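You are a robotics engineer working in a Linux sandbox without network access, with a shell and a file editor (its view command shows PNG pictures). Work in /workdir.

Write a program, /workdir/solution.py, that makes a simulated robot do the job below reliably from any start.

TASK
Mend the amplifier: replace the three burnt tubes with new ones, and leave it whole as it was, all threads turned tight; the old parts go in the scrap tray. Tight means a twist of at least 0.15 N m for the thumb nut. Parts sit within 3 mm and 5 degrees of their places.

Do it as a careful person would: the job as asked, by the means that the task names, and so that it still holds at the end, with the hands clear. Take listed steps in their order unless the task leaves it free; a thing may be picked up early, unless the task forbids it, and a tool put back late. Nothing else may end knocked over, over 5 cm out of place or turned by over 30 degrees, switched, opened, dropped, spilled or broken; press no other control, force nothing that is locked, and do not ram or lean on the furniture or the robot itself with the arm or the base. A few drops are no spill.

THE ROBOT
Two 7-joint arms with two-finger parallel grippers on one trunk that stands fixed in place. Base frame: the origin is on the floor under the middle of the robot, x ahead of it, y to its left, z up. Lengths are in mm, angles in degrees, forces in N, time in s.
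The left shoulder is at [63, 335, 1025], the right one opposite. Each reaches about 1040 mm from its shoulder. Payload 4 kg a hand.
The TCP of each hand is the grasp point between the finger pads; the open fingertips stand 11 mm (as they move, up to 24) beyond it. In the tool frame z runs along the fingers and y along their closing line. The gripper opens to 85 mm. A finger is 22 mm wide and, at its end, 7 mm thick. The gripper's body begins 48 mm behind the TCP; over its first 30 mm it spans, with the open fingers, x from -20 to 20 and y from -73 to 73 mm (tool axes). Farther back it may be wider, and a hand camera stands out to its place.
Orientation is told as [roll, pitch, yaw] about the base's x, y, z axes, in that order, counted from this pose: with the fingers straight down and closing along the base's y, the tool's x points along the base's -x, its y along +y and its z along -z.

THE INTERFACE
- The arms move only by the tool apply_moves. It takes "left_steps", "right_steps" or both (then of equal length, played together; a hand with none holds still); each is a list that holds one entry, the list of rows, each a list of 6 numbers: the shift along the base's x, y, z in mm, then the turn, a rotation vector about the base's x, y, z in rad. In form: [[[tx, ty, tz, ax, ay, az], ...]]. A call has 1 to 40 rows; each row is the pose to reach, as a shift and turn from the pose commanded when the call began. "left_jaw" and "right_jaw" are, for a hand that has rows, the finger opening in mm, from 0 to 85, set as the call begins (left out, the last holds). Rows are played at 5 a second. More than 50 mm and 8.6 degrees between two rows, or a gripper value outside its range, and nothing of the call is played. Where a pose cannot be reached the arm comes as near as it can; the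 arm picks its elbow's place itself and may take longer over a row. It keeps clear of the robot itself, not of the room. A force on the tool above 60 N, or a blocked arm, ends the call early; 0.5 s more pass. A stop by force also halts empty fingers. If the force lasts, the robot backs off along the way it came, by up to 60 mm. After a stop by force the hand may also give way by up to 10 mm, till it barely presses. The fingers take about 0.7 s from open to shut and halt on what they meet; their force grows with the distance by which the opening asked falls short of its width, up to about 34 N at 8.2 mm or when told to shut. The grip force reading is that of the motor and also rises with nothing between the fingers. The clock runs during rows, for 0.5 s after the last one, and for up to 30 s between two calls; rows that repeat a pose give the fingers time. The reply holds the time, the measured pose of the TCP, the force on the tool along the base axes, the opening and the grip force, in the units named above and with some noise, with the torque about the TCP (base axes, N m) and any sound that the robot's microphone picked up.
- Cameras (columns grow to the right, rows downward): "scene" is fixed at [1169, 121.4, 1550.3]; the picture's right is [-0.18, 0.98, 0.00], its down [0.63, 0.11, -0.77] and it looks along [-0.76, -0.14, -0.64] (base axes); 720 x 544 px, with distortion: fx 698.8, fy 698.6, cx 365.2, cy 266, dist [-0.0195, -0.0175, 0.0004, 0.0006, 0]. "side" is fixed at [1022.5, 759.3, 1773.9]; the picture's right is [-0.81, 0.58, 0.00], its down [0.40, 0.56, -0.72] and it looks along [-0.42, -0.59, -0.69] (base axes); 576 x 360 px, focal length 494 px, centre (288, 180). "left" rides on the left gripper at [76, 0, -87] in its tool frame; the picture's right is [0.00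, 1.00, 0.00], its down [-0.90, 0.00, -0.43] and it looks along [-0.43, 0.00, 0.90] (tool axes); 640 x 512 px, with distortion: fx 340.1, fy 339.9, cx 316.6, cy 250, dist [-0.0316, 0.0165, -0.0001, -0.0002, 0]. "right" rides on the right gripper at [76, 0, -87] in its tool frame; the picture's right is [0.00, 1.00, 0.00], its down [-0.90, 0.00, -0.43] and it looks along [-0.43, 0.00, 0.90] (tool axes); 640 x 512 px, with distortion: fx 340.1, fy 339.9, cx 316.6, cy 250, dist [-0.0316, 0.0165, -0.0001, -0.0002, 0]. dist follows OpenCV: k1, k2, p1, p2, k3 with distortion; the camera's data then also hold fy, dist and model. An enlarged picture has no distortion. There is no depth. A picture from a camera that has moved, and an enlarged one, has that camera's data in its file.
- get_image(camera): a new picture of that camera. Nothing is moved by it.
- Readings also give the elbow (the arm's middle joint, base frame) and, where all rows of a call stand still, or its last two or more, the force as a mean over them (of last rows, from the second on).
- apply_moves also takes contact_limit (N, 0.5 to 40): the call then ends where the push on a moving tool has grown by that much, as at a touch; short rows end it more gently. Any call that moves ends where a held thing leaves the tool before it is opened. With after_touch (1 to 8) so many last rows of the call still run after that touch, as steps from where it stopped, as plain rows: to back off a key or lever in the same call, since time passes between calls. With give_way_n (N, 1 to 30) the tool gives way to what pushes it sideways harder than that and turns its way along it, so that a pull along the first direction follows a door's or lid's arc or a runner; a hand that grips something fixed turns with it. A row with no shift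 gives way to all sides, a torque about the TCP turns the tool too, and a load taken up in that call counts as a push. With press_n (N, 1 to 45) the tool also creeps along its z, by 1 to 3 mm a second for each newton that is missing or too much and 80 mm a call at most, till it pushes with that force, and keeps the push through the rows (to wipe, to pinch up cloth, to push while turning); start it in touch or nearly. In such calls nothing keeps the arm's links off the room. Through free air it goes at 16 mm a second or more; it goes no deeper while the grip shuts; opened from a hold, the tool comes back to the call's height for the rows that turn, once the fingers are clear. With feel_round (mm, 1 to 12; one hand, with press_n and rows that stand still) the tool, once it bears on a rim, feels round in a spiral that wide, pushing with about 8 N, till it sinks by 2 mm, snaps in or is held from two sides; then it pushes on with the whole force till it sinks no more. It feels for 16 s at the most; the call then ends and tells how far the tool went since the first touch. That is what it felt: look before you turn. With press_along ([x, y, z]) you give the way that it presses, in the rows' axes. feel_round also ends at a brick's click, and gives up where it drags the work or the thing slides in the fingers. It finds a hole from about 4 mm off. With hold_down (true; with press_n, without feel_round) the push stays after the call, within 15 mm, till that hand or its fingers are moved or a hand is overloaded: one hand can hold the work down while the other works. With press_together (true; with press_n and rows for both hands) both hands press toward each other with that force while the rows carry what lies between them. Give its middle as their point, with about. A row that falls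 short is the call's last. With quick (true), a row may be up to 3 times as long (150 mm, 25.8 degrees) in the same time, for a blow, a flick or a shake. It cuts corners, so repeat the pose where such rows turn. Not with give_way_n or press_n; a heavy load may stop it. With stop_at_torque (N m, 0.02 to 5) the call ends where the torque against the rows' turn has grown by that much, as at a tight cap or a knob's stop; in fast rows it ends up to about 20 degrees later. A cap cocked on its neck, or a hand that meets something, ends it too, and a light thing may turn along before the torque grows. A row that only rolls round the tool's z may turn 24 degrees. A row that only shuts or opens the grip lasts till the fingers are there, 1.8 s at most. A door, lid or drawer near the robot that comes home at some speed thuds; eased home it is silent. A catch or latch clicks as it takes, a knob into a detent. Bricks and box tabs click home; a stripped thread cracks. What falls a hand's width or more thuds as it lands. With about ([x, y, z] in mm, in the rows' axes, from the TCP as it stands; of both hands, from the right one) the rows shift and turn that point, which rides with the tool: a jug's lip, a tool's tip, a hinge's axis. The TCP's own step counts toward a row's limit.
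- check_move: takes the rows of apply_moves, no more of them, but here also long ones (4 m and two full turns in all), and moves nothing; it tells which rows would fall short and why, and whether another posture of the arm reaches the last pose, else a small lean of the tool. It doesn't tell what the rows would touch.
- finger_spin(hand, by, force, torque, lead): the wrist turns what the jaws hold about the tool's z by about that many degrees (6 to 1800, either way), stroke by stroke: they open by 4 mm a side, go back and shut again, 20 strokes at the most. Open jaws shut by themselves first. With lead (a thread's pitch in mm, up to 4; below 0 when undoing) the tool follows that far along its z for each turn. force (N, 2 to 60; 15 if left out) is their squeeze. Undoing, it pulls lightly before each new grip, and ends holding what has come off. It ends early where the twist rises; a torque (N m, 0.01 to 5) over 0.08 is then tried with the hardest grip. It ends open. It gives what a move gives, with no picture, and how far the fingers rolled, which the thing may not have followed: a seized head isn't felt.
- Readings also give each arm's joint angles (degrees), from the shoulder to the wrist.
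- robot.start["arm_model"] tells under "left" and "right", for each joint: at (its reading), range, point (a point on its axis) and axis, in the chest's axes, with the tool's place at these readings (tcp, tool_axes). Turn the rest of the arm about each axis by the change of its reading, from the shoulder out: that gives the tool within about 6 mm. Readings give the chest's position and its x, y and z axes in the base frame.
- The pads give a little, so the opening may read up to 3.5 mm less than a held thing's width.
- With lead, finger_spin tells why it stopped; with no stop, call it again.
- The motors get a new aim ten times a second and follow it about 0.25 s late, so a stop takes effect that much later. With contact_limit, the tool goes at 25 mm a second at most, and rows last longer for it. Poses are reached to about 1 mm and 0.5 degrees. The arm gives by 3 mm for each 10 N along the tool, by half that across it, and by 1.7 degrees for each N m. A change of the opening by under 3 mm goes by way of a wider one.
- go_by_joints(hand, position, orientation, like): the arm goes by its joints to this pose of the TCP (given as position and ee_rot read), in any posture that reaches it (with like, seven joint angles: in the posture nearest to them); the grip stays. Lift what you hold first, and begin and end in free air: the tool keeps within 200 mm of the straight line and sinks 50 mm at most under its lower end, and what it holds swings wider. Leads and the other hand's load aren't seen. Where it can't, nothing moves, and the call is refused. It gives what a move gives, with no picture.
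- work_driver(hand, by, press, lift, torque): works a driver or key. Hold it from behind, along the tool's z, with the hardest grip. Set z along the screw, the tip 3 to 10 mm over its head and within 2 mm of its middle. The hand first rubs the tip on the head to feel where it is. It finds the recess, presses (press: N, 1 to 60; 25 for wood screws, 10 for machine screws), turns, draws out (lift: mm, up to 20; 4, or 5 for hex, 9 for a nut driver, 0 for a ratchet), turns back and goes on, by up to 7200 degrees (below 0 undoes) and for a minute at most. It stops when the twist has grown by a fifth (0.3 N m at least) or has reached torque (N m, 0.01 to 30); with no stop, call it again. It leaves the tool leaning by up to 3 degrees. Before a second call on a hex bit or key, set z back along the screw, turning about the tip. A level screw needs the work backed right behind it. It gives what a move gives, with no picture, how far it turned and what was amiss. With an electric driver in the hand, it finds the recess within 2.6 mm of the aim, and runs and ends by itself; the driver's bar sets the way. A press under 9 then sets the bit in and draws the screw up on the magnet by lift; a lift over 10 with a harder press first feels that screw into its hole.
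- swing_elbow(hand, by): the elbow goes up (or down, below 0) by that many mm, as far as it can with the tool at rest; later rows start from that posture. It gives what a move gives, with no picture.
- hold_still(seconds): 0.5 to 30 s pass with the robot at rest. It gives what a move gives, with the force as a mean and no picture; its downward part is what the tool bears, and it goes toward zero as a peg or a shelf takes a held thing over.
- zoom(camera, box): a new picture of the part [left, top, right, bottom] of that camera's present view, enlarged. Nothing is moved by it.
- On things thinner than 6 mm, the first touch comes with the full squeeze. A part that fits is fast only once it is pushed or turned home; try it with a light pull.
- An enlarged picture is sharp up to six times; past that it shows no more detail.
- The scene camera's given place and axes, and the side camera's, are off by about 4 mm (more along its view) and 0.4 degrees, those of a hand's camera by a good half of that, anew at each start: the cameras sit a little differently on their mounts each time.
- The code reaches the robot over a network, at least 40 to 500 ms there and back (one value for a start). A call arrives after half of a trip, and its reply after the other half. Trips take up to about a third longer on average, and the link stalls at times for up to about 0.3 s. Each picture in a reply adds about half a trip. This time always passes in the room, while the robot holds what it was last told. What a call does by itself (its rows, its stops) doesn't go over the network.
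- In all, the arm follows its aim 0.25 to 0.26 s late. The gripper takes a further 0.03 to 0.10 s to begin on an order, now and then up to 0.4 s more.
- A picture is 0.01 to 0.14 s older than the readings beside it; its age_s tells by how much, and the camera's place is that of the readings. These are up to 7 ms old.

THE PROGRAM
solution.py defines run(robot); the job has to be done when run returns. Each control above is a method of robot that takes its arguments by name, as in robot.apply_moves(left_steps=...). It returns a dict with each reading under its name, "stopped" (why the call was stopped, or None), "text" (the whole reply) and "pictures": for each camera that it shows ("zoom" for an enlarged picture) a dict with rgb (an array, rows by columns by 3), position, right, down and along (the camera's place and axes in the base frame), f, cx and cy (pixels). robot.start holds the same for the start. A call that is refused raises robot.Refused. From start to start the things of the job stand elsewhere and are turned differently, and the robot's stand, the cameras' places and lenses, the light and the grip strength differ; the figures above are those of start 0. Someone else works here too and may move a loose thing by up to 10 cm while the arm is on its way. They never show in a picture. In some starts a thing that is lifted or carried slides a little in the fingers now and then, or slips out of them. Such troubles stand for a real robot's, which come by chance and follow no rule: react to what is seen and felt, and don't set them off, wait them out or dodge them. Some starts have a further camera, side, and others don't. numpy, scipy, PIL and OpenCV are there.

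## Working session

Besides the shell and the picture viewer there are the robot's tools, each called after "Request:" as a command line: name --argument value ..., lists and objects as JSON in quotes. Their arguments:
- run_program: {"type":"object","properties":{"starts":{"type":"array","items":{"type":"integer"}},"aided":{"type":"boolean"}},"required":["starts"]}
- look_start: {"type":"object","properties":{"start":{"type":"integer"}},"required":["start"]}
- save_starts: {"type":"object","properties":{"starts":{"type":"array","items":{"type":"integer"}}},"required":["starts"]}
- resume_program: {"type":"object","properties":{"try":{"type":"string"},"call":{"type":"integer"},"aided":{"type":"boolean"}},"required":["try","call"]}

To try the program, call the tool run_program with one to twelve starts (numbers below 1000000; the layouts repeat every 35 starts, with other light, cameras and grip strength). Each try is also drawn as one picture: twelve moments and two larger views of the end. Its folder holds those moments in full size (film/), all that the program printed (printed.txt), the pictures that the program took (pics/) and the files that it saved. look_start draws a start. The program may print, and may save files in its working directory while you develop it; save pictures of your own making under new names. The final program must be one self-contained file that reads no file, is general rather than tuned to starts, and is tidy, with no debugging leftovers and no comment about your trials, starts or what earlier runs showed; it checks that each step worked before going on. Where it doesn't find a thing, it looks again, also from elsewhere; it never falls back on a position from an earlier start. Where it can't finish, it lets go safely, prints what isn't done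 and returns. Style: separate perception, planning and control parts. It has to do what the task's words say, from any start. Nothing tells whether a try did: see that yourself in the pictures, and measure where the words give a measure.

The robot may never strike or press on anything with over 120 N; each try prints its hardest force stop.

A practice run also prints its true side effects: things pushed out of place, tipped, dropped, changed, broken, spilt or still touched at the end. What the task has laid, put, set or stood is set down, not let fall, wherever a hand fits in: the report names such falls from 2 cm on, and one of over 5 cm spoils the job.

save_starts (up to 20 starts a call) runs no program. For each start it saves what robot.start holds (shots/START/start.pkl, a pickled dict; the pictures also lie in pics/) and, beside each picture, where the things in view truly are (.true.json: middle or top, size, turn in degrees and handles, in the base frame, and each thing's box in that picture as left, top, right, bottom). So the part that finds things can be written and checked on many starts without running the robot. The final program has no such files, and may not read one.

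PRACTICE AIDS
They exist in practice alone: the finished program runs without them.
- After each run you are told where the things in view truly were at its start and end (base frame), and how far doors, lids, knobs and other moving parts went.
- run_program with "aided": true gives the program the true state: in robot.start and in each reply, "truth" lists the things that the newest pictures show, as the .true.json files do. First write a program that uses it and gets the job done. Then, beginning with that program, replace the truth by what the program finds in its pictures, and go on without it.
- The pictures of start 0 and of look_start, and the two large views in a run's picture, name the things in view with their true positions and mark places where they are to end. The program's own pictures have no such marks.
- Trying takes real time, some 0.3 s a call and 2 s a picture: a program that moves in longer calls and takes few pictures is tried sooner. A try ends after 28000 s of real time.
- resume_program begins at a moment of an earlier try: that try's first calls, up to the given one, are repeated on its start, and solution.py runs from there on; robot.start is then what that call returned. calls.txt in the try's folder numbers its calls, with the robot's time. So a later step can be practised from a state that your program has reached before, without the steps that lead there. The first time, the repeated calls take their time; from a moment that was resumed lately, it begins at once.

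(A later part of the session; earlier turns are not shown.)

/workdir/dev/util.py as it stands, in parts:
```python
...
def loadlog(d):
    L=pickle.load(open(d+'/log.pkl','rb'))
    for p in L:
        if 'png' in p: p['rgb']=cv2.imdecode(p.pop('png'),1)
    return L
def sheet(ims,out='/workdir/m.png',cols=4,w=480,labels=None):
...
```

Request:
run_program --starts '[0,2,5,6,8,11,13,21,28,31,33,34]' --aided true

```text
start 0: the program ran to its end; ended at 109 s after 74 calls; force stops 0; side effects: none; picture: runs/012_start0/film.png
truly, at the start (base frame, mm): headphone amplifier middle [625.0, -8.0, 880.0], turned -85.0 degrees; tube guard middle [601.0, -10.0, 938.0], turned -85.0 degrees; tube middle [604.0, 236.0, 839.0], turned -160.0 degrees; tube middle [565.0, 304.0, 837.0], turned -54.0 degrees; tube middle [614.0, 301.0, 811.0], turned -102.0 degrees; tube middle [608.0, -91.0, 879.0], turned -85.0 degrees; thumb nut middle [601.0, -10.0, 951.0], turned -85.0 degrees; burnt tube middle [594.0, 72.0, 892.0], turned -85.0 degrees; burnt tube middle [598.0, 26.0, 890.0], turned -85.0 degrees; burnt tube middle [605.0, -50.0, 879.0], turned -85.0 degrees; tamp scrap top [625.0, -281.0, 804.0], turned -82.0 degrees; scrap tray middle [625.0, -281.0, 815.0], turned -82.0 degrees
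truly, at the end (base frame, mm): headphone amplifier middle [625.0, -8.0, 880.0], turned -85.0 degrees; tube guard middle [601.0, -10.0, 938.0], turned -85.0 degrees; tube middle [604.0, 236.0, 839.0], turned -160.0 degrees; tube middle [565.0, 304.0, 837.0], turned -54.0 degrees; tube middle [614.0, 301.0, 811.0], turned -102.0 degrees; tube middle [608.0, -91.0, 879.0], turned -85.0 degrees; thumb nut middle [601.0, -10.0, 951.0], turned -85.0 degrees; burnt tube middle [594.0, 72.0, 892.0], turned -85.0 degrees; burnt tube middle [598.0, 26.0, 890.0], turned -85.0 degrees; burnt tube middle [605.0, -50.0, 879.0], turned -85.0 degrees; tamp scrap top [625.0, -281.0, 804.0], turned -82.0 degrees; tube holder middle [670.0, 247.0, 813.0], turned -104.0 degrees; rechargeable battery middle [795.0, 184.0, 811.0], turned -90.0 degrees; battery tester test button middle [829.0, 309.0, 827.0], slid to -0.0 (shut 0.0, open 3.0); rechargeable battery middle [796.0, 118.0, 811.0], turned -89.0 degrees; rechargeable battery middle [828.0, 185.0, 811.0], turned -93.0 degrees
truly, parts that move: battery tester test button slides from 0 (shut) to 3 (open) mm: -0 at the start, -0 to -0 on the way, -0 at the end; tester cradle contact spring slides from 0 (shut) to 2 (open) mm: -0 at the start, -0 to -0 on the way, -0 at the end
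right 270 70 True (0.4613801588075861, 0.32462589000851966)
right 180 95 True (1.9082789824242663, 0.3602792612056554)
right 90 60 True (1.6341772809684554, 0.33357635107458383)
right 0 60 False (0.3094922384643372, 0.22360677504513018)
scan 0 False (0.6312621473757426, 0.19057593053909128)
scan 0 True (1.5574684241173744, 0.5718880613221133)
scan 0 True (3.3117654483806, 0.6589721927575705)
left 0 60 True (1.5369570533180574, 0.249953514940989)
left 90 70 True (0.9072045453392455, 0.20164864454096354)
left 180 95 True (0.8357391769477064, 0.10000000000000843)
left 270 60 True (0.9127984210843282, 0.24981408422015589)
scan 0 True (2.3888420776934454, 0.330396928027946)
scan 0 True (2.129448043606558, 0.6565390723668839)
scan 0 False (0.2821858049087207, 0.2586726242274815)
t 109.2

start 2: the program ran to its end; ended at 127 s after 78 calls; force stops 0; side effects: none; picture: runs/012_start2/film.png
truly, at the start (base frame, mm): headphone amplifier middle [654.0, -25.0, 880.0], turned -96.0 degrees; tube guard middle [630.0, -23.0, 938.0], turned -96.0 degrees; tube middle [643.0, 326.0, 839.0], turned -60.0 degrees; tube middle [792.0, 302.0, 837.0], turned -72.0 degrees; tube middle [627.0, 199.0, 826.0], turned 155.0 degrees; tube middle [621.0, -104.0, 879.0], turned -96.0 degrees; thumb nut middle [630.0, -23.0, 951.0], turned -96.0 degrees; burnt tube middle [639.0, 59.0, 892.0], turned -96.0 degrees; burnt tube middle [634.0, 13.0, 890.0], turned -96.0 degrees; burnt tube middle [625.0, -62.0, 879.0], turned -96.0 degrees; tamp scrap top [686.0, -321.0, 804.0], turned -94.0 degrees
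truly, at the end (base frame, mm): headphone amplifier middle [654.0, -25.0, 880.0], turned -96.0 degrees; tube guard middle [630.0, -23.0, 938.0], turned -96.0 degrees; tube middle [643.0, 326.0, 839.0], turned -60.0 degrees; tube middle [792.0, 302.0, 837.0], turned -72.0 degrees; tube middle [627.0, 199.0, 826.0], turned 155.0 degrees; tube middle [621.0, -104.0, 879.0], turned -96.0 degrees; thumb nut middle [630.0, -23.0, 951.0], turned -96.0 degrees; burnt tube middle [639.0, 59.0, 892.0], turned -96.0 degrees; burnt tube middle [634.0, 13.0, 890.0], turned -96.0 degrees; burnt tube middle [625.0, -62.0, 879.0], turned -96.0 degrees; tamp scrap top [686.0, -321.0, 804.0], turned -94.0 degrees; tube holder middle [698.0, 237.0, 813.0], turned -92.0 degrees; battery tester test button middle [879.0, 259.0, 827.0], slid to -0.0 (shut 0.0, open 3.0); battery tester middle [895.0, 290.0, 818.0], turned -90.0 degrees; tester cradle contact spring middle [917.0, 316.0, 833.0], slid to -0.0 (shut 0.0, open 2.0); rechargeable battery middle [845.0, 134.0, 811.0], turned -90.0 degrees
truly, parts that move: battery tester test button slides from 0 (shut) to 3 (open) mm: -0 at the start, -0 to -0 on the way, -0 at the end; tester cradle contact spring slides from 0 (shut) to 2 (open) mm: -0 at the start, -0 to -0 on the way, -0 at the end
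right 270 70 True (0.6688445713610711, 0.33764878236132456)
right 180 95 True (1.2528981927544338, 0.4586528518916755)
right 90 60 True (1.0106068625309974, 0.31622772989363485)
right 0 60 False (0.508077849994433, 0.30392794419012537)
scan 0 False (0.4954711338452167, 0.2306347393333142)
scan 0 True (0.7995492654614371, 0.257190810236997)
scan 0 True (0.609392452614468, 0.26906105794214197)
left 0 50 True (0.6746173836203828, 0.326790713259311)
left 90 70 True (1.1268943525090112, 0.28413028486203395)
left 180 95 True (1.7782582591127547, 0.5385162450212319)
left 270 50 True (0.49195301131597485, 0.22360677504513005)
scan 0 True (1.0183724600753314, 0.27575231109689785)
scan 0 True (0.39275766192741934, 0.14142134726241773)
scan 0 False (0.27871221165750376, 0.3864819230017422)
t 126.5

start 5: the program ran to its end; ended at 111 s after 74 calls; force stops 0; side effects: none; picture: runs/012_start5/film.png
truly, at the start (base frame, mm): headphone amplifier middle [643.0, -88.0, 880.0], turned -85.0 degrees; tube guard middle [620.0, -90.0, 938.0], turned -85.0 degrees; tube middle [623.0, 123.0, 853.0], turned 118.0 degrees; tube middle [714.0, 297.0, 837.0], turned -65.0 degrees; tube middle [784.0, -72.0, 826.0], turned -123.0 degrees; tube middle [627.0, -172.0, 879.0], turned -85.0 degrees; thumb nut middle [620.0, -90.0, 951.0], turned -85.0 degrees; burnt tube middle [612.0, -9.0, 892.0], turned -85.0 degrees; burnt tube middle [616.0, -55.0, 890.0], turned -85.0 degrees; burnt tube middle [623.0, -130.0, 879.0], turned -85.0 degrees; tamp scrap top [666.0, -366.0, 804.0], turned -102.0 degrees; tube holder middle [634.0, 162.0, 813.0], turned -78.0 degrees
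truly, at the end (base frame, mm): headphone amplifier middle [643.0, -88.0, 880.0], turned -85.0 degrees; tube guard middle [620.0, -90.0, 938.0], turned -85.0 degrees; tube middle [623.0, 123.0, 853.0], turned 118.0 degrees; tube middle [714.0, 297.0, 837.0], turned -65.0 degrees; tube middle [784.0, -72.0, 826.0], turned -123.0 degrees; tube middle [627.0, -172.0, 879.0], turned -85.0 degrees; thumb nut middle [620.0, -90.0, 951.0], turned -85.0 degrees; burnt tube middle [612.0, -9.0, 892.0], turned -85.0 degrees; burnt tube middle [616.0, -55.0, 890.0], turned -85.0 degrees; burnt tube middle [623.0, -130.0, 879.0], turned -85.0 degrees; tamp scrap top [666.0, -366.0, 804.0], turned -102.0 degrees; tube holder middle [634.0, 162.0, 813.0], turned -78.0 degrees; battery tester test button middle [879.0, 209.0, 827.0], slid to -0.0 (shut 0.0, open 3.0); battery tester middle [895.0, 240.0, 818.0], turned -90.0 degrees; tester cradle contact spring middle [917.0, 266.0, 833.0], slid to -0.0 (shut 0.0, open 2.0); rechargeable battery middle [845.0, 84.0, 811.0], turned -90.0 degrees
truly, parts that move: battery tester test button slides from 0 (shut) to 3 (open) mm: -0 at the start, -0 to -0 on the way, -0 at the end; tester cradle contact spring slides from 0 (shut) to 2 (open) mm: -0 at the start, -0 to -0 on the way, -0 at the end
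right 270 70 True (0.6018606089734341, 0.2236067750451259)
right 180 95 True (0.6996654735820759, 0.2691151055696283)
right 90 70 True (0.9346355694044333, 0.26325623976188817)
right 0 60 False (0.6270006503826904, 0.23983993569438333)
scan 0 False (0.5729094387510226, 0.19198123487261728)
scan 0 True (2.8843040665033413, 0.26906105794214324)
scan 0 True (3.0825363388589477, 0.320042190267069)
left 0 50 True (1.225575761314503, 0.3917655068661173)
left 90 90 True (0.8118806118491658, 0.3224004993156096)
left 180 95 True (0.4171669683287793, 0.4636487304071365)
left 270 50 True (1.2388759408177124, 0.2236067750451314)
scan 0 True (1.3172095722470516, 0.3470884683955802)
scan 0 True (1.3863437306305666, 0.5999999999999972)
scan 0 False (0.8280380864300296, 0.22360677504512017)
refused left [ 728.5  249.7 1050. ] it found no way there; nothing moved
t 111.0

start 6: the program ran to its end; ended at 144 s after 74 calls; force stops 0; side effects: none; picture: runs/012_start6/film.png
truly, at the start (base frame, mm): headphone amplifier middle [574.0, -107.0, 880.0], turned -78.0 degrees; tube guard middle [550.0, -112.0, 938.0], turned -78.0 degrees; tube middle [536.0, 139.0, 839.0], turned -117.0 degrees; tube middle [676.0, 238.0, 837.0], turned 62.0 degrees; tube middle [524.0, 167.0, 810.0], turned -94.0 degrees; tube middle [567.0, -192.0, 879.0], turned -78.0 degrees; thumb nut middle [550.0, -112.0, 951.0], turned -78.0 degrees; burnt tube middle [534.0, -32.0, 892.0], turned -78.0 degrees; burnt tube middle [543.0, -77.0, 890.0], turned -78.0 degrees; burnt tube middle [559.0, -151.0, 879.0], turned -78.0 degrees; tamp scrap top [589.0, -365.0, 804.0], turned -97.0 degrees; tube holder middle [605.0, 165.0, 813.0], turned -90.0 degrees; scrap tray middle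 [589.0, -365.0, 815.0], turned -97.0 degrees; rechargeable battery middle [746.0, 18.0, 811.0], turned -89.0 degrees; rechargeable battery middle [745.0, 84.0, 811.0], turned -90.0 degrees
truly, at the end (base frame, mm): headphone amplifier middle [574.0, -107.0, 880.0], turned -78.0 degrees; tube guard middle [550.0, -112.0, 938.0], turned -78.0 degrees; tube middle [536.0, 139.0, 839.0], turned -117.0 degrees; tube middle [676.0, 238.0, 837.0], turned 62.0 degrees; tube middle [524.0, 167.0, 810.0], turned -94.0 degrees; tube middle [567.0, -192.0, 879.0], turned -78.0 degrees; thumb nut middle [550.0, -112.0, 951.0], turned -78.0 degrees; burnt tube middle [534.0, -32.0, 892.0], turned -78.0 degrees; burnt tube middle [543.0, -77.0, 890.0], turned -78.0 degrees; burnt tube middle [559.0, -151.0, 879.0], turned -78.0 degrees; tamp scrap top [589.0, -365.0, 804.0], turned -97.0 degrees; battery tester test button middle [779.0, 209.0, 827.0], slid to -0.0 (shut 0.0, open 3.0); tube holder middle [605.0, 165.0, 813.0], turned -90.0 degrees; battery tester middle [795.0, 240.0, 818.0], turned -90.0 degrees; rechargeable battery middle [745.0, 84.0, 811.0], turned -90.0 degrees; tester cradle contact spring middle [817.0, 266.0, 833.0], slid to -0.0 (shut 0.0, open 2.0)
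truly, parts that move: test rig test button slides from 0 (shut) to 3 (open) mm: -0 at the start, -0 to -0 on the way, -0 at the end; test rig stop button slides from 0 (shut) to 3 (open) mm: -0 at the start, -0 to -0 on the way, -0 at the end; test rig power switch turns from 0 (shut) to 24 (open) degrees: -0 at the start, -0 to -0 on the way, -0 at the end; battery tester test button slides from 0 (shut) to 3 (open) mm: -0 at the start, -0 to -0 on the way, -0 at the end; tester cradle contact spring slides from 0 (shut) to 2 (open) mm: -0 at the start, -0 to -0 on the way, -0 at the end
right 270 70 True (1.606932169332719, 0.38631055258257974)
right 180 95 True (0.8440814536381656, 0.39054581413109046)
right 90 70 True (0.9454362630795241, 0.4481046519845956)
right 0 60 False (0.3464178513884978, 0.13703658883774425)
scan 0 False (0.3969501152831117, 0.34414559802089484)
scan 0 True (1.3213588247543684, 0.30845705549471353)
scan 0 True (1.9428236572375688, 0.4087565983151766)
left 0 50 True (2.9592628146458857, 0.3073413391566598)
left 90 70 True (1.0418572862384423, 0.18615028218395263)
left 180 95 True (1.783953772297091, 0.2552528534000109)
left 270 50 True (1.349379080575302, 0.4229041502740509)
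scan 0 True (1.6631403117204153, 0.31622772989362863)
scan 0 True (2.3891731786349752, 0.2302600179011946)
scan 0 False (0.3794500807840544, 0.3450492335020114)
t 143.7

start 8: the program ran to its end; ended at 97 s after 62 calls; force stops 0; side effects: none; picture: runs/012_start8/film.png
truly, at the start (base frame, mm): headphone amplifier middle [627.0, -141.0, 880.0], turned -87.0 degrees; tube guard middle [604.0, -142.0, 938.0], turned -87.0 degrees; tube middle [748.0, -32.0, 839.0], turned 160.0 degrees; tube middle [575.0, 52.0, 837.0], turned -64.0 degrees; tube middle [737.0, 228.0, 826.0], turned 0.0 degrees; tube middle [608.0, -224.0, 879.0], turned -87.0 degrees; thumb nut middle [604.0, -142.0, 951.0], turned -87.0 degrees; burnt tube middle [599.0, -61.0, 892.0], turned -87.0 degrees; burnt tube middle [601.0, -107.0, 890.0], turned -87.0 degrees; burnt tube middle [606.0, -182.0, 879.0], turned -87.0 degrees; tamp scrap top [660.0, -392.0, 804.0], turned -91.0 degrees; scrap tray middle [660.0, -392.0, 815.0], turned -91.0 degrees
truly, at the end (base frame, mm): headphone amplifier middle [627.0, -141.0, 880.0], turned -87.0 degrees; tube guard middle [604.0, -142.0, 938.0], turned -87.0 degrees; tube middle [748.0, -32.0, 839.0], turned 160.0 degrees; tube middle [575.0, 52.0, 837.0], turned -64.0 degrees; tube middle [737.0, 228.0, 826.0], turned 0.0 degrees; tube middle [608.0, -224.0, 879.0], turned -87.0 degrees; thumb nut middle [604.0, -142.0, 951.0], turned -87.0 degrees; burnt tube middle [599.0, -61.0, 892.0], turned -87.0 degrees; burnt tube middle [601.0, -107.0, 890.0], turned -87.0 degrees; burnt tube middle [606.0, -182.0, 879.0], turned -87.0 degrees; tamp scrap top [660.0, -392.0, 804.0], turned -91.0 degrees; tube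 holder middle [694.0, 108.0, 813.0], turned -90.0 degrees; rechargeable battery middle [795.0, 34.0, 811.0], turned -90.0 degrees; battery tester test button middle [829.0, 159.0, 827.0], slid to -0.0 (shut 0.0, open 3.0); rechargeable battery middle [828.0, 35.0, 811.0], turned -93.0 degrees; rechargeable battery middle [796.0, -32.0, 811.0], turned -89.0 degrees
truly, parts that move: test rig power switch turns from 0 (shut) to 24 (open) degrees: -0 at the start, -0 to -0 on the way, -0 at the end; battery tester test button slides from 0 (shut) to 3 (open) mm: -0 at the start, -0 to -0 on the way, -0 at the end; tester cradle contact spring slides from 0 (shut) to 2 (open) mm: -0 at the start, -0 to -0 on the way, -0 at the end
right 270 70 True (0.8193692313185685, 0.3150711990453865)
right 180 95 True (0.954004577232222, 0.5434134591930722)
right 90 70 True (1.2365716998165615, 0.3162277298936417)
right 0 60 False (0.3624377904421872, 0.22360677504513002)
scan 0 False (0.5667485924796921, 0.14142134726243094)
scan 0 True (1.5934341267188004, 0.394138253768404)
scan 0 True (1.3156181842468333, 0.36485198695591264)
left 0 40 True (2.1873541665952194, 0.41743585659526067)
left 90 90 True (1.3832655949642318, 0.4123105133079967)
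left 180 95 True (0.6979661417824984, 0.3469331984192086)
no view left 270
scan 0 True (0.4449356963400427, 0.3222158258448705)
scan 0 True (1.1909716983656755, 0.3224291295020518)
scan 0 True (1.3880124970508827, 0.22360677504512017)
t 96.9

start 11: the program ran to its end; ended at 110 s after 64 calls; force stops 0; side effects: none; picture: runs/012_start11/film.png
truly, at the start (base frame, mm): headphone amplifier middle [634.0, -30.0, 880.0], turned -89.0 degrees; tube guard middle [610.0, -30.0, 938.0], turned -89.0 degrees; tube middle [594.0, 168.0, 822.0], turned -133.0 degrees; tube middle [592.0, 207.0, 837.0], turned -78.0 degrees; tube middle [722.0, 240.0, 826.0], turned 41.0 degrees; tube middle [611.0, -112.0, 879.0], turned -89.0 degrees; thumb nut middle [610.0, -30.0, 951.0], turned -89.0 degrees; burnt tube middle [609.0, 52.0, 892.0], turned -89.0 degrees; burnt tube middle [610.0, 6.0, 890.0], turned -89.0 degrees; burnt tube middle [610.0, -70.0, 879.0], turned -89.0 degrees; tamp scrap top [654.0, -321.0, 804.0], turned -95.0 degrees; scrap tray middle [654.0, -321.0, 815.0], turned -95.0 degrees
truly, at the end (base frame, mm): headphone amplifier middle [634.0, -30.0, 880.0], turned -89.0 degrees; tube guard middle [610.0, -30.0, 938.0], turned -89.0 degrees; tube middle [594.0, 168.0, 822.0], turned -133.0 degrees; tube middle [592.0, 207.0, 837.0], turned -78.0 degrees; tube middle [722.0, 240.0, 826.0], turned 41.0 degrees; tube middle [611.0, -112.0, 879.0], turned -89.0 degrees; thumb nut middle [610.0, -30.0, 951.0], turned -89.0 degrees; burnt tube middle [609.0, 52.0, 892.0], turned -89.0 degrees; burnt tube middle [610.0, 6.0, 890.0], turned -89.0 degrees; tamp scrap top [654.0, -321.0, 804.0], turned -95.0 degrees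; tube holder middle [655.0, 215.0, 813.0], turned -90.0 degrees; battery tester test button middle [829.0, 259.0, 827.0], slid to -0.0 (shut 0.0, open 3.0); rechargeable battery middle [795.0, 134.0, 811.0], turned -90.0 degrees; rechargeable battery middle [828.0, 135.0, 811.0], turned -93.0 degrees; battery tester middle [845.0, 290.0, 818.0], turned -90.0 degrees; rechargeable battery middle [796.0, 68.0, 811.0], turned -89.0 degrees
truly, parts that move: test rig power switch turns from 0 (shut) to 24 (open) degrees: -0 at the start, -0 to -0 on the way, -0 at the end; test rig test button slides from 0 (shut) to 3 (open) mm: -0 at the start, -0 to -0 on the way, -0 at the end; battery tester test button slides from 0 (shut) to 3 (open) mm: -0 at the start, -0 to -0 on the way, -0 at the end; tester cradle contact spring slides from 0 (shut) to 2 (open) mm: -0 at the start, -0 to -0 on the way, -0 at the end
right 270 70 True (2.275972071350414, 0.14142134726243427)
right 180 95 True (1.061388535159472, 0.34998742022359225)
right 90 60 True (1.878849408525586, 0.44721341386100144)
right 0 60 False (0.5216392840846307, 0.10000000000000003)
scan 0 False (0.544497807047423, 0.1522366325172186)
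scan 0 True (1.8376072234001202, 0.21818822918775924)
scan 0 True (2.104968416587162, 0.36055500081778735)
left 0 60 True (1.9769707972545334, 3.0815358288509013e-16)
left 90 70 True (0.46340516414954536, 0.1414213472624274)
left 180 95 True (1.0220836184928908, 0.3162277298936294)
left 270 50 True (0.7067170320654166, 0.22360677504511378)
scan 0 True (0.8831946913783253, 0.09999999999999894)
scan 0 True (0.8333302082561328, 0.10000000000000057)
scan 0 True (1.9839189494963936, 0.2000000000000025)
t 110.0

start 13: the program ran to its end; ended at 109 s after 68 calls; force stops 0; side effects: none; picture: runs/012_start13/film.png
truly, at the start (base frame, mm): headphone amplifier middle [618.0, -51.0, 880.0], turned -86.0 degrees; tube guard middle [594.0, -53.0, 938.0], turned -86.0 degrees; tube middle [733.0, 183.0, 839.0], turned 11.0 degrees; tube middle [759.0, 80.0, 837.0], turned -173.0 degrees; tube middle [672.0, 345.0, 810.0], turned -31.0 degrees; tube middle [600.0, -135.0, 879.0], turned -86.0 degrees; thumb nut middle [594.0, -53.0, 951.0], turned -86.0 degrees; burnt tube middle [588.0, 29.0, 892.0], turned -86.0 degrees; burnt tube middle [591.0, -17.0, 890.0], turned -86.0 degrees; burnt tube middle [597.0, -93.0, 879.0], turned -86.0 degrees; tamp scrap top [656.0, -319.0, 804.0], turned -87.0 degrees; tube holder middle [613.0, 238.0, 813.0], turned -120.0 degrees; scrap tray middle [656.0, -319.0, 815.0], turned -87.0 degrees
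truly, at the end (base frame, mm): headphone amplifier middle [618.0, -51.0, 880.0], turned -86.0 degrees; tube guard middle [594.0, -53.0, 938.0], turned -86.0 degrees; tube middle [733.0, 183.0, 839.0], turned 11.0 degrees; tube middle [759.0, 80.0, 837.0], turned -173.0 degrees; tube middle [672.0, 345.0, 810.0], turned -31.0 degrees; tube middle [600.0, -135.0, 879.0], turned -86.0 degrees; thumb nut middle [594.0, -53.0, 951.0], turned -86.0 degrees; burnt tube middle [588.0, 29.0, 892.0], turned -86.0 degrees; burnt tube middle [591.0, -17.0, 890.0], turned -86.0 degrees; burnt tube middle [597.0, -93.0, 879.0], turned -86.0 degrees; tamp scrap top [656.0, -319.0, 804.0], turned -87.0 degrees; tube holder middle [613.0, 238.0, 813.0], turned -120.0 degrees; rechargeable battery middle [809.0, 176.0, 811.0], turned -97.0 degrees; rechargeable battery middle [801.0, 111.0, 811.0], turned -96.0 degrees; battery tester test button middle [829.0, 259.0, 827.0], slid to -0.0 (shut 0.0, open 3.0); rechargeable battery middle [841.0, 173.0, 811.0], turned -100.0 degrees
truly, parts that move: test rig power switch turns from 0 (shut) to 24 (open) degrees: -0 at the start, -0 to -0 on the way, -0 at the end; test rig test button slides from 0 (shut) to 3 (open) mm: -0 at the start, -0 to -0 on the way, -0 at the end; battery tester test button slides from 0 (shut) to 3 (open) mm: -0 at the start, -0 to -0 on the way, -0 at the end; tester cradle contact spring slides from 0 (shut) to 2 (open) mm: -0 at the start, -0 to -0 on the way, -0 at the end
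right 270 70 True (1.4417000232716835, 0.4196972713603117)
right 180 95 True (0.9912701629047457, 0.4001117462664405)
right 90 70 True (0.9005031265497627, 0.38926577683841673)
right 0 60 False (0.6381225677813588, 0.22360677504513088)
scan 0 False (0.4387250620172448, 0.2713816116386347)
scan 0 True (3.586680723030065, 0.2828426406755687)
scan 0 True (1.9453758262768939, 0.2556266534028792)
left 0 60 True (1.9459063704818038, 0.20000000000000018)
left 90 70 True (1.1178898747064197, 0.35481170066491463)
left 180 95 True (1.079414861278308, 0.43672090285038284)
left 270 60 True (0.9583855123335892, 0.3605550008177866)
scan 0 True (1.7000892848252303, 0.2586726242274845)
scan 0 True (0.6894741171223702, 0.44040949206969526)
scan 0 False (0.5515097631017396, 0.19999999999999737)
t 108.8

start 21: the program ran to its end; ended at 172 s after 83 calls; force stops 0; side effects: none; picture: runs/012_start21/film.png
truly, at the start (base frame, mm): headphone amplifier middle [557.0, -51.0, 880.0], turned -88.0 degrees; tube guard middle [533.0, -52.0, 938.0], turned -88.0 degrees; tube middle [636.0, 334.0, 839.0], turned -178.0 degrees; tube middle [690.0, 321.0, 837.0], turned 173.0 degrees; tube middle [528.0, 183.0, 840.0], turned 4.0 degrees; tube middle [535.0, -134.0, 879.0], turned -88.0 degrees; thumb nut middle [533.0, -52.0, 951.0], turned -88.0 degrees; burnt tube middle [530.0, 30.0, 892.0], turned -88.0 degrees; burnt tube middle [532.0, -16.0, 890.0], turned -88.0 degrees; burnt tube middle [534.0, -92.0, 879.0], turned -88.0 degrees; tamp scrap top [557.0, -303.0, 804.0], turned -84.0 degrees; tube holder middle [534.0, 248.0, 813.0], turned -80.0 degrees; rechargeable battery middle [746.0, 68.0, 811.0], turned -89.0 degrees; rechargeable battery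 middle [745.0, 134.0, 811.0], turned -90.0 degrees
truly, at the end (base frame, mm): headphone amplifier middle [557.0, -51.0, 880.0], turned -88.0 degrees; tube guard middle [533.0, -52.0, 938.0], turned -88.0 degrees; tube middle [636.0, 334.0, 839.0], turned -178.0 degrees; tube middle [690.0, 321.0, 837.0], turned 173.0 degrees; tube middle [528.0, 183.0, 840.0], turned 4.0 degrees; tube middle [535.0, -134.0, 879.0], turned -88.0 degrees; thumb nut middle [533.0, -52.0, 951.0], turned -88.0 degrees; burnt tube middle [530.0, 30.0, 892.0], turned -88.0 degrees; tamp scrap top [557.0, -303.0, 804.0], turned -84.0 degrees; battery tester test button middle [779.0, 259.0, 827.0], slid to -0.0 (shut 0.0, open 3.0); battery tester middle [795.0, 290.0, 818.0], turned -90.0 degrees; tester cradle contact spring middle [817.0, 316.0, 833.0], slid to -0.0 (shut 0.0, open 2.0); rechargeable battery middle [745.0, 134.0, 811.0], turned -90.0 degrees; rechargeable battery middle [778.0, 135.0, 811.0], turned -93.0 degrees; rechargeable battery middle [810.0, 134.0, 811.0], turned -89.0 degrees; tube holder middle [534.0, 248.0, 813.0], turned -80.0 degrees
truly, parts that move: test rig test button slides from 0 (shut) to 3 (open) mm: -0 at the start, -0 to -0 on the way, -0 at the end; test rig power switch turns from 0 (shut) to 24 (open) degrees: -0 at the start, -0 to -0 on the way, -0 at the end; test rig stop button slides from 0 (shut) to 3 (open) mm: -0 at the start, -0 to -0 on the way, -0 at the end; battery tester test button slides from 0 (shut) to 3 (open) mm: -0 at the start, -0 to -0 on the way, -0 at the end; tester cradle contact spring slides from 0 (shut) to 2 (open) mm: -0 at the start, -0 to -0 on the way, -0 at the end
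right 270 70 True (1.436856966469208, 0.4711899522299884)
right 180 95 False (0.7457748167483329, 0.14142134726244027)
right 90 70 True (0.5041327510549767, 0.3385527068930834)
right 0 60 False (0.4788986965356703, 0.2398399356943827)
scan 0 False (0.4835420302814, 0.314418630482068)
scan 0 True (0.7940930608333189, 0.32213324734459026)
scan 0 True (0.789277171634151, 0.2236067750451338)
left 0 60 True (1.0370951897333631, 0.22900203375804454)
left 90 70 True (0.2902494452493867, 0.18615028218395135)
left 180 95 True (0.7643811763420836, 0.26515664459524085)
left 270 60 True (0.5827472306157132, 0.31622772989363396)
scan 0 True (0.5971321798832135, 0.23768180605434536)
scan 0 True (0.5468720037660199, 0.282842640675564)
scan 0 False (0.47012479201580365, 0.3156463667605917)
t 171.4

start 28: the program ran to its end; ended at 101 s after 69 calls; force stops 0; side effects: none; picture: runs/012_start28/film.png
truly, at the start (base frame, mm): headphone amplifier middle [568.0, -111.0, 880.0], turned -98.0 degrees; tube guard middle [545.0, -108.0, 938.0], turned -98.0 degrees; tube middle [740.0, -77.0, 839.0], turned -50.0 degrees; tube middle [455.0, 87.0, 814.0], turned -68.0 degrees; tube middle [715.0, 178.0, 826.0], turned -46.0 degrees; tube middle [533.0, -189.0, 879.0], turned -98.0 degrees; thumb nut middle [545.0, -108.0, 951.0], turned -98.0 degrees; burnt tube middle [556.0, -27.0, 892.0], turned -98.0 degrees; burnt tube middle [550.0, -72.0, 890.0], turned -98.0 degrees; burnt tube middle [539.0, -148.0, 879.0], turned -98.0 degrees; tamp scrap top [547.0, -374.0, 804.0], turned -86.0 degrees; tube holder middle [548.0, 167.0, 813.0], turned -62.0 degrees
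truly, at the end (base frame, mm): headphone amplifier middle [568.0, -111.0, 880.0], turned -98.0 degrees; tube guard middle [545.0, -108.0, 938.0], turned -98.0 degrees; tube middle [740.0, -77.0, 839.0], turned -50.0 degrees; tube middle [455.0, 87.0, 814.0], turned -68.0 degrees; tube middle [715.0, 178.0, 826.0], turned -46.0 degrees; tube middle [533.0, -189.0, 879.0], turned -98.0 degrees; thumb nut middle [545.0, -108.0, 951.0], turned -98.0 degrees; burnt tube middle [556.0, -27.0, 892.0], turned -98.0 degrees; burnt tube middle [550.0, -72.0, 890.0], turned -98.0 degrees; burnt tube middle [539.0, -148.0, 879.0], turned -98.0 degrees; tamp scrap top [547.0, -374.0, 804.0], turned -86.0 degrees; battery tester test button middle [779.0, 209.0, 827.0], slid to -0.0 (shut 0.0, open 3.0); rechargeable battery middle [790.0, 80.0, 811.0], turned -94.0 degrees; rechargeable battery middle [822.0, 78.0, 811.0], turned -97.0 degrees; battery tester middle [795.0, 240.0, 818.0], turned -90.0 degrees; rechargeable battery middle [786.0, 14.0, 811.0], turned -93.0 degrees
truly, parts that move: test rig test button slides from 0 (shut) to 3 (open) mm: -0 at the start, -0 to -0 on the way, -0 at the end; test rig power switch turns from 0 (shut) to 24 (open) degrees: -0 at the start, -0 to -0 on the way, -0 at the end; test rig stop button slides from 0 (shut) to 3 (open) mm: -0 at the start, -0 to -0 on the way, -0 at the end; battery tester test button slides from 0 (shut) to 3 (open) mm: -0 at the start, -0 to -0 on the way, -0 at the end; tester cradle contact spring slides from 0 (shut) to 2 (open) mm: -0 at the start, -0 to -0 on the way, -0 at the end
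right 270 70 True (1.0263466845572478, 0.44780156571396307)
right 180 95 True (1.3497869884246818, 0.33938371422512587)
right 90 70 True (0.6033874443580977, 0.14142134726242567)
right 0 60 False (0.2577226370153478, 0.24995351494098747)
scan 0 False (0.45397978139406264, 0.32209677899367306)
scan 0 True (0.5443342407675769, 0.5645297350985296)
scan 0 True (0.6605401604366736, 0.1618033917797251)
left 0 60 True (0.5370061357565609, 0.2918659628236995)
left 90 70 True (0.4374467341169906, 0.29324606828970884)
left 180 95 True (0.7081697534745225, 0.2552528534000218)
left 270 60 True (1.2512921095942526, 0.22360677504513027)
scan 0 True (1.6513981820731234, 0.14142134726242786)
scan 0 True (0.7606680084745748, 0.3834695763608139)
scan 0 False (0.541338195232426, 0.09999999999999697)
refused left [ 721.   128.9 1050. ] it found no way there; nothing moved
t 101.1

start 31: the program ran to its end; ended at 120 s after 75 calls; force stops 0; side effects: none; picture: runs/012_start31/film.png
truly, at the start (base frame, mm): headphone amplifier middle [581.0, 64.0, 880.0], turned -102.0 degrees; tube guard middle [557.0, 69.0, 938.0], turned -102.0 degrees; tube middle [702.0, 324.0, 816.0], turned -74.0 degrees; tube middle [609.0, 435.0, 837.0], turned 15.0 degrees; tube middle [531.0, 307.0, 826.0], turned -133.0 degrees; tube middle [540.0, -11.0, 879.0], turned -102.0 degrees; thumb nut middle [557.0, 69.0, 951.0], turned -102.0 degrees; burnt tube middle [575.0, 149.0, 892.0], turned -102.0 degrees; burnt tube middle [565.0, 104.0, 890.0], turned -102.0 degrees; burnt tube middle [549.0, 30.0, 879.0], turned -102.0 degrees; tamp scrap top [608.0, -193.0, 804.0], turned -95.0 degrees; scrap tray middle [608.0, -193.0, 815.0], turned -95.0 degrees; tube holder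 middle [605.0, 315.0, 813.0], turned -90.0 degrees; memory stick middle [741.0, -47.0, 807.0], turned -90.0 degrees; memory stick middle [742.0, -195.0, 807.0], turned -88.0 degrees; memory tray middle [770.0, -130.0, 806.0], turned -90.0 degrees
truly, at the end (base frame, mm): headphone amplifier middle [581.0, 64.0, 880.0], turned -102.0 degrees; tube guard middle [557.0, 69.0, 938.0], turned -102.0 degrees; tube middle [702.0, 324.0, 816.0], turned -74.0 degrees; tube middle [609.0, 435.0, 837.0], turned 15.0 degrees; tube middle [531.0, 307.0, 826.0], turned -133.0 degrees; tube middle [540.0, -11.0, 879.0], turned -102.0 degrees; thumb nut middle [557.0, 69.0, 951.0], turned -102.0 degrees; burnt tube middle [575.0, 149.0, 892.0], turned -102.0 degrees; burnt tube middle [565.0, 104.0, 890.0], turned -102.0 degrees; burnt tube middle [549.0, 30.0, 879.0], turned -102.0 degrees; tamp scrap top [608.0, -193.0, 804.0], turned -95.0 degrees; tube holder middle [605.0, 315.0, 813.0], turned -90.0 degrees; battery tester test button middle [779.0, 359.0, 827.0], slid to -0.0 (shut 0.0, open 3.0); battery tester middle [795.0, 390.0, 818.0], turned -90.0 degrees; tester cradle contact spring middle [817.0, 416.0, 833.0], slid to -0.0 (shut 0.0, open 2.0); rechargeable battery middle [746.0, 234.0, 811.0], turned -90.0 degrees
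truly, parts that move: test rig power switch turns from 0 (shut) to 24 (open) degrees: -0 at the start, -0 to -0 on the way, -0 at the end; test rig test button slides from 0 (shut) to 3 (open) mm: -0 at the start, -0 to -0 on the way, -0 at the end; test rig stop button slides from 0 (shut) to 3 (open) mm: -0 at the start, -0 to -0 on the way, -0 at the end; battery tester test button slides from 0 (shut) to 3 (open) mm: -0 at the start, -0 to -0 on the way, -0 at the end; tester cradle contact spring slides from 0 (shut) to 2 (open) mm: -0 at the start, -0 to -0 on the way, -0 at the end
right 270 70 True (1.711370540530508, 0.14142134726242472)
right 180 95 True (1.081235197400303, 0.42426382638995697)
right 90 60 True (1.239460149207461, 0.36055500081778674)
right 0 60 False (0.4434464008038809, 0.29186596282370075)
scan 0 False (0.4361776840188415, 0.2236067750451312)
scan 0 True (4.758661645866208, 0.4999996344584992)
scan 0 True (3.29485423663515, 0.30233944797795764)
left 0 60 True (1.6551978075939164, 0.4801152053836823)
left 90 70 True (0.993806457308117, 0.3376487823613288)
left 180 95 True (1.0041912546006302, 0.20606780930510962)
left 270 70 True (1.056123398772714, 0.1592107329504749)
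scan 0 True (3.0334647709607068, 0.28284264067557047)
scan 0 True (2.1503059970708547, 0.14142134726243571)
scan 0 True (1.0534816826613116, 0.14142134726243397)
t 119.4

start 33: the program ran to its end; ended at 136 s after 78 calls; force stops 0; side effects: none; picture: runs/012_start33/film.png
truly, at the start (base frame, mm): headphone amplifier middle [676.0, -48.0, 880.0], turned -69.0 degrees; tube guard middle [654.0, -57.0, 938.0], turned -69.0 degrees; tube middle [686.0, 282.0, 853.0], turned 137.0 degrees; tube middle [799.0, 195.0, 837.0], turned -76.0 degrees; tube middle [630.0, 236.0, 826.0], turned 128.0 degrees; tube middle [684.0, -133.0, 879.0], turned -69.0 degrees; thumb nut middle [654.0, -57.0, 951.0], turned -69.0 degrees; burnt tube middle [624.0, 20.0, 892.0], turned -69.0 degrees; burnt tube middle [641.0, -23.0, 890.0], turned -69.0 degrees; burnt tube middle [668.0, -94.0, 879.0], turned -69.0 degrees; tamp scrap top [671.0, -335.0, 804.0], turned -97.0 degrees; scrap tray middle [671.0, -335.0, 815.0], turned -97.0 degrees
truly, at the end (base frame, mm): headphone amplifier middle [676.0, -48.0, 880.0], turned -69.0 degrees; tube guard middle [654.0, -57.0, 938.0], turned -69.0 degrees; tube middle [686.0, 282.0, 853.0], turned 137.0 degrees; tube middle [799.0, 195.0, 837.0], turned -76.0 degrees; tube middle [630.0, 236.0, 826.0], turned 128.0 degrees; tube middle [684.0, -133.0, 879.0], turned -69.0 degrees; thumb nut middle [654.0, -57.0, 951.0], turned -69.0 degrees; burnt tube middle [624.0, 20.0, 892.0], turned -69.0 degrees; burnt tube middle [641.0, -23.0, 890.0], turned -69.0 degrees; burnt tube middle [668.0, -94.0, 879.0], turned -69.0 degrees; tamp scrap top [671.0, -335.0, 804.0], turned -97.0 degrees; tube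 holder middle [706.0, 221.0, 813.0], turned -93.0 degrees; rechargeable battery middle [845.0, 134.0, 811.0], turned -90.0 degrees; battery tester test button middle [879.0, 259.0, 827.0], slid to -0.0 (shut 0.0, open 3.0); rechargeable battery middle [878.0, 135.0, 811.0], turned -93.0 degrees; rechargeable battery middle [846.0, 68.0, 811.0], turned -89.0 degrees
truly, parts that move: battery tester test button slides from 0 (shut) to 3 (open) mm: -0 at the start, -0 to -0 on the way, -0 at the end; tester cradle contact spring slides from 0 (shut) to 2 (open) mm: -0 at the start, -0 to -0 on the way, -0 at the end
right 270 70 True (0.3761223174705627, 0.15706337853546454)
right 180 95 True (0.36306766491190196, 0.4122017552578756)
right 90 50 True (1.1942884340763853, 0.32679071325930725)
right 0 60 False (0.25597331271038504, 0.141421347262431)
scan 0 False (0.28176744174548973, 0.31622772989363324)
scan 0 True (0.3978033435081755, 0.4050652363930769)
scan 0 True (2.341590554791546, 0.2556266534028792)
left 0 40 True (1.2054516765588954, 0.2563469282238973)
left 90 90 True (0.4208648290283566, 0.342833588407805)
left 180 95 True (1.3000835403577746, 0.2550387156701131)
left 270 50 True (1.2879916133760791, 0.355403218891469)
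scan 0 True (1.2121421554815515, 0.2304092628106651)
scan 0 True (1.8128845378363858, 0.3162277298936362)
scan 0 False (0.5790264159588168, 0.2757523110968995)
t 135.6

start 34: the program ran to its end; ended at 114 s after 69 calls; force stops 0; side effects: none; picture: runs/012_start34/film.png
truly, at the start (base frame, mm): headphone amplifier middle [644.0, -10.0, 880.0], turned -99.0 degrees; tube guard middle [621.0, -6.0, 938.0], turned -99.0 degrees; tube middle [698.0, 197.0, 816.0], turned 87.0 degrees; tube middle [730.0, 268.0, 814.0], turned -120.0 degrees; tube middle [679.0, 392.0, 826.0], turned 77.0 degrees; tube middle [608.0, -87.0, 879.0], turned -99.0 degrees; thumb nut middle [621.0, -6.0, 951.0], turned -99.0 degrees; burnt tube middle [633.0, 75.0, 892.0], turned -99.0 degrees; burnt tube middle [626.0, 30.0, 890.0], turned -99.0 degrees; burnt tube middle [615.0, -46.0, 879.0], turned -99.0 degrees; tamp scrap top [614.0, -272.0, 804.0], turned -95.0 degrees; tube holder middle [628.0, 267.0, 813.0], turned -107.0 degrees; scrap tray middle [614.0, -272.0, 815.0], turned -95.0 degrees; rechargeable battery middle [785.0, 126.0, 811.0], turned -88.0 degrees; rechargeable battery middle [783.0, 192.0, 811.0], turned -89.0 degrees
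truly, at the end (base frame, mm): headphone amplifier middle [644.0, -10.0, 880.0], turned -99.0 degrees; tube guard middle [621.0, -6.0, 938.0], turned -99.0 degrees; tube middle [698.0, 197.0, 816.0], turned 87.0 degrees; tube middle [730.0, 268.0, 814.0], turned -120.0 degrees; tube middle [679.0, 392.0, 826.0], turned 77.0 degrees; tube middle [608.0, -87.0, 879.0], turned -99.0 degrees; thumb nut middle [621.0, -6.0, 951.0], turned -99.0 degrees; burnt tube middle [633.0, 75.0, 892.0], turned -99.0 degrees; burnt tube middle [626.0, 30.0, 890.0], turned -99.0 degrees; burnt tube middle [615.0, -46.0, 879.0], turned -99.0 degrees; tamp scrap top [614.0, -272.0, 804.0], turned -95.0 degrees; tube holder middle [628.0, 267.0, 813.0], turned -107.0 degrees; battery tester test button middle [829.0, 309.0, 827.0], slid to -0.0 (shut 0.0, open 3.0); battery tester middle [845.0, 340.0, 818.0], turned -90.0 degrees; tester cradle contact spring middle [867.0, 366.0, 833.0], slid to -0.0 (shut 0.0, open 2.0); rechargeable battery middle [783.0, 192.0, 811.0], turned -89.0 degrees
truly, parts that move: battery tester test button slides from 0 (shut) to 3 (open) mm: -0 at the start, -0 to -0 on the way, -0 at the end; tester cradle contact spring slides from 0 (shut) to 2 (open) mm: -0 at the start, -0 to -0 on the way, -0 at the end
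right 270 70 True (1.1386282897195033, 0.22360677504513182)
right 180 95 True (1.516066530404155, 0.33231360042574265)
right 90 60 True (0.3216566937636196, 0.5093928069604667)
right 0 60 False (0.36267847079633236, 0.16959245612623453)
scan 0 False (0.3038495215696049, 0.19057593053908883)
scan 0 True (0.6909812213541752, 0.21818822918775924)
scan 0 True (1.592769432455705, 0.3)
left 0 60 True (1.7216347044797404, 0.13703658883774367)
left 90 70 True (1.8731915256534224, 0.10000000000000077)
left 180 95 True (0.8871186101752357, 0.2502980379646193)
left 270 60 True (1.593367224809743, 0.14567418529606435)
scan 0 True (2.392281038028141, 0.14142134726242975)
scan 0 True (1.8196494142197301, 0.4074792193829358)
scan 0 False (0.7460325192295373, 0.383200545827759)
t 113.4
```

```bash
cd /workdir; du -sh runs; python3 -c "
import sys; sys.path.insert(0,'dev')
from util import *
ims=[];lab=[]
for s in (0,6,11,28,34):
    L=loadlog(f'runs/012_start{s}')
    for p in L:
        if p['tag']=='scan': ims.append(p['rgb']);lab.append(s)
sheet(ims,cols=6,w=330,labels=lab)
ims=[];lab=[]
for s in (0,6,11,13,21,28,31,33,34):
    L=loadlog(f'runs/012_start{s}')
    for p in L:
        if p['tag']=='tube': ims.append(p['rgb']);lab.append(s)
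sheet(ims,'m2.png',cols=8,w=250,labels=lab)
"
```

```text
566M	runs
```

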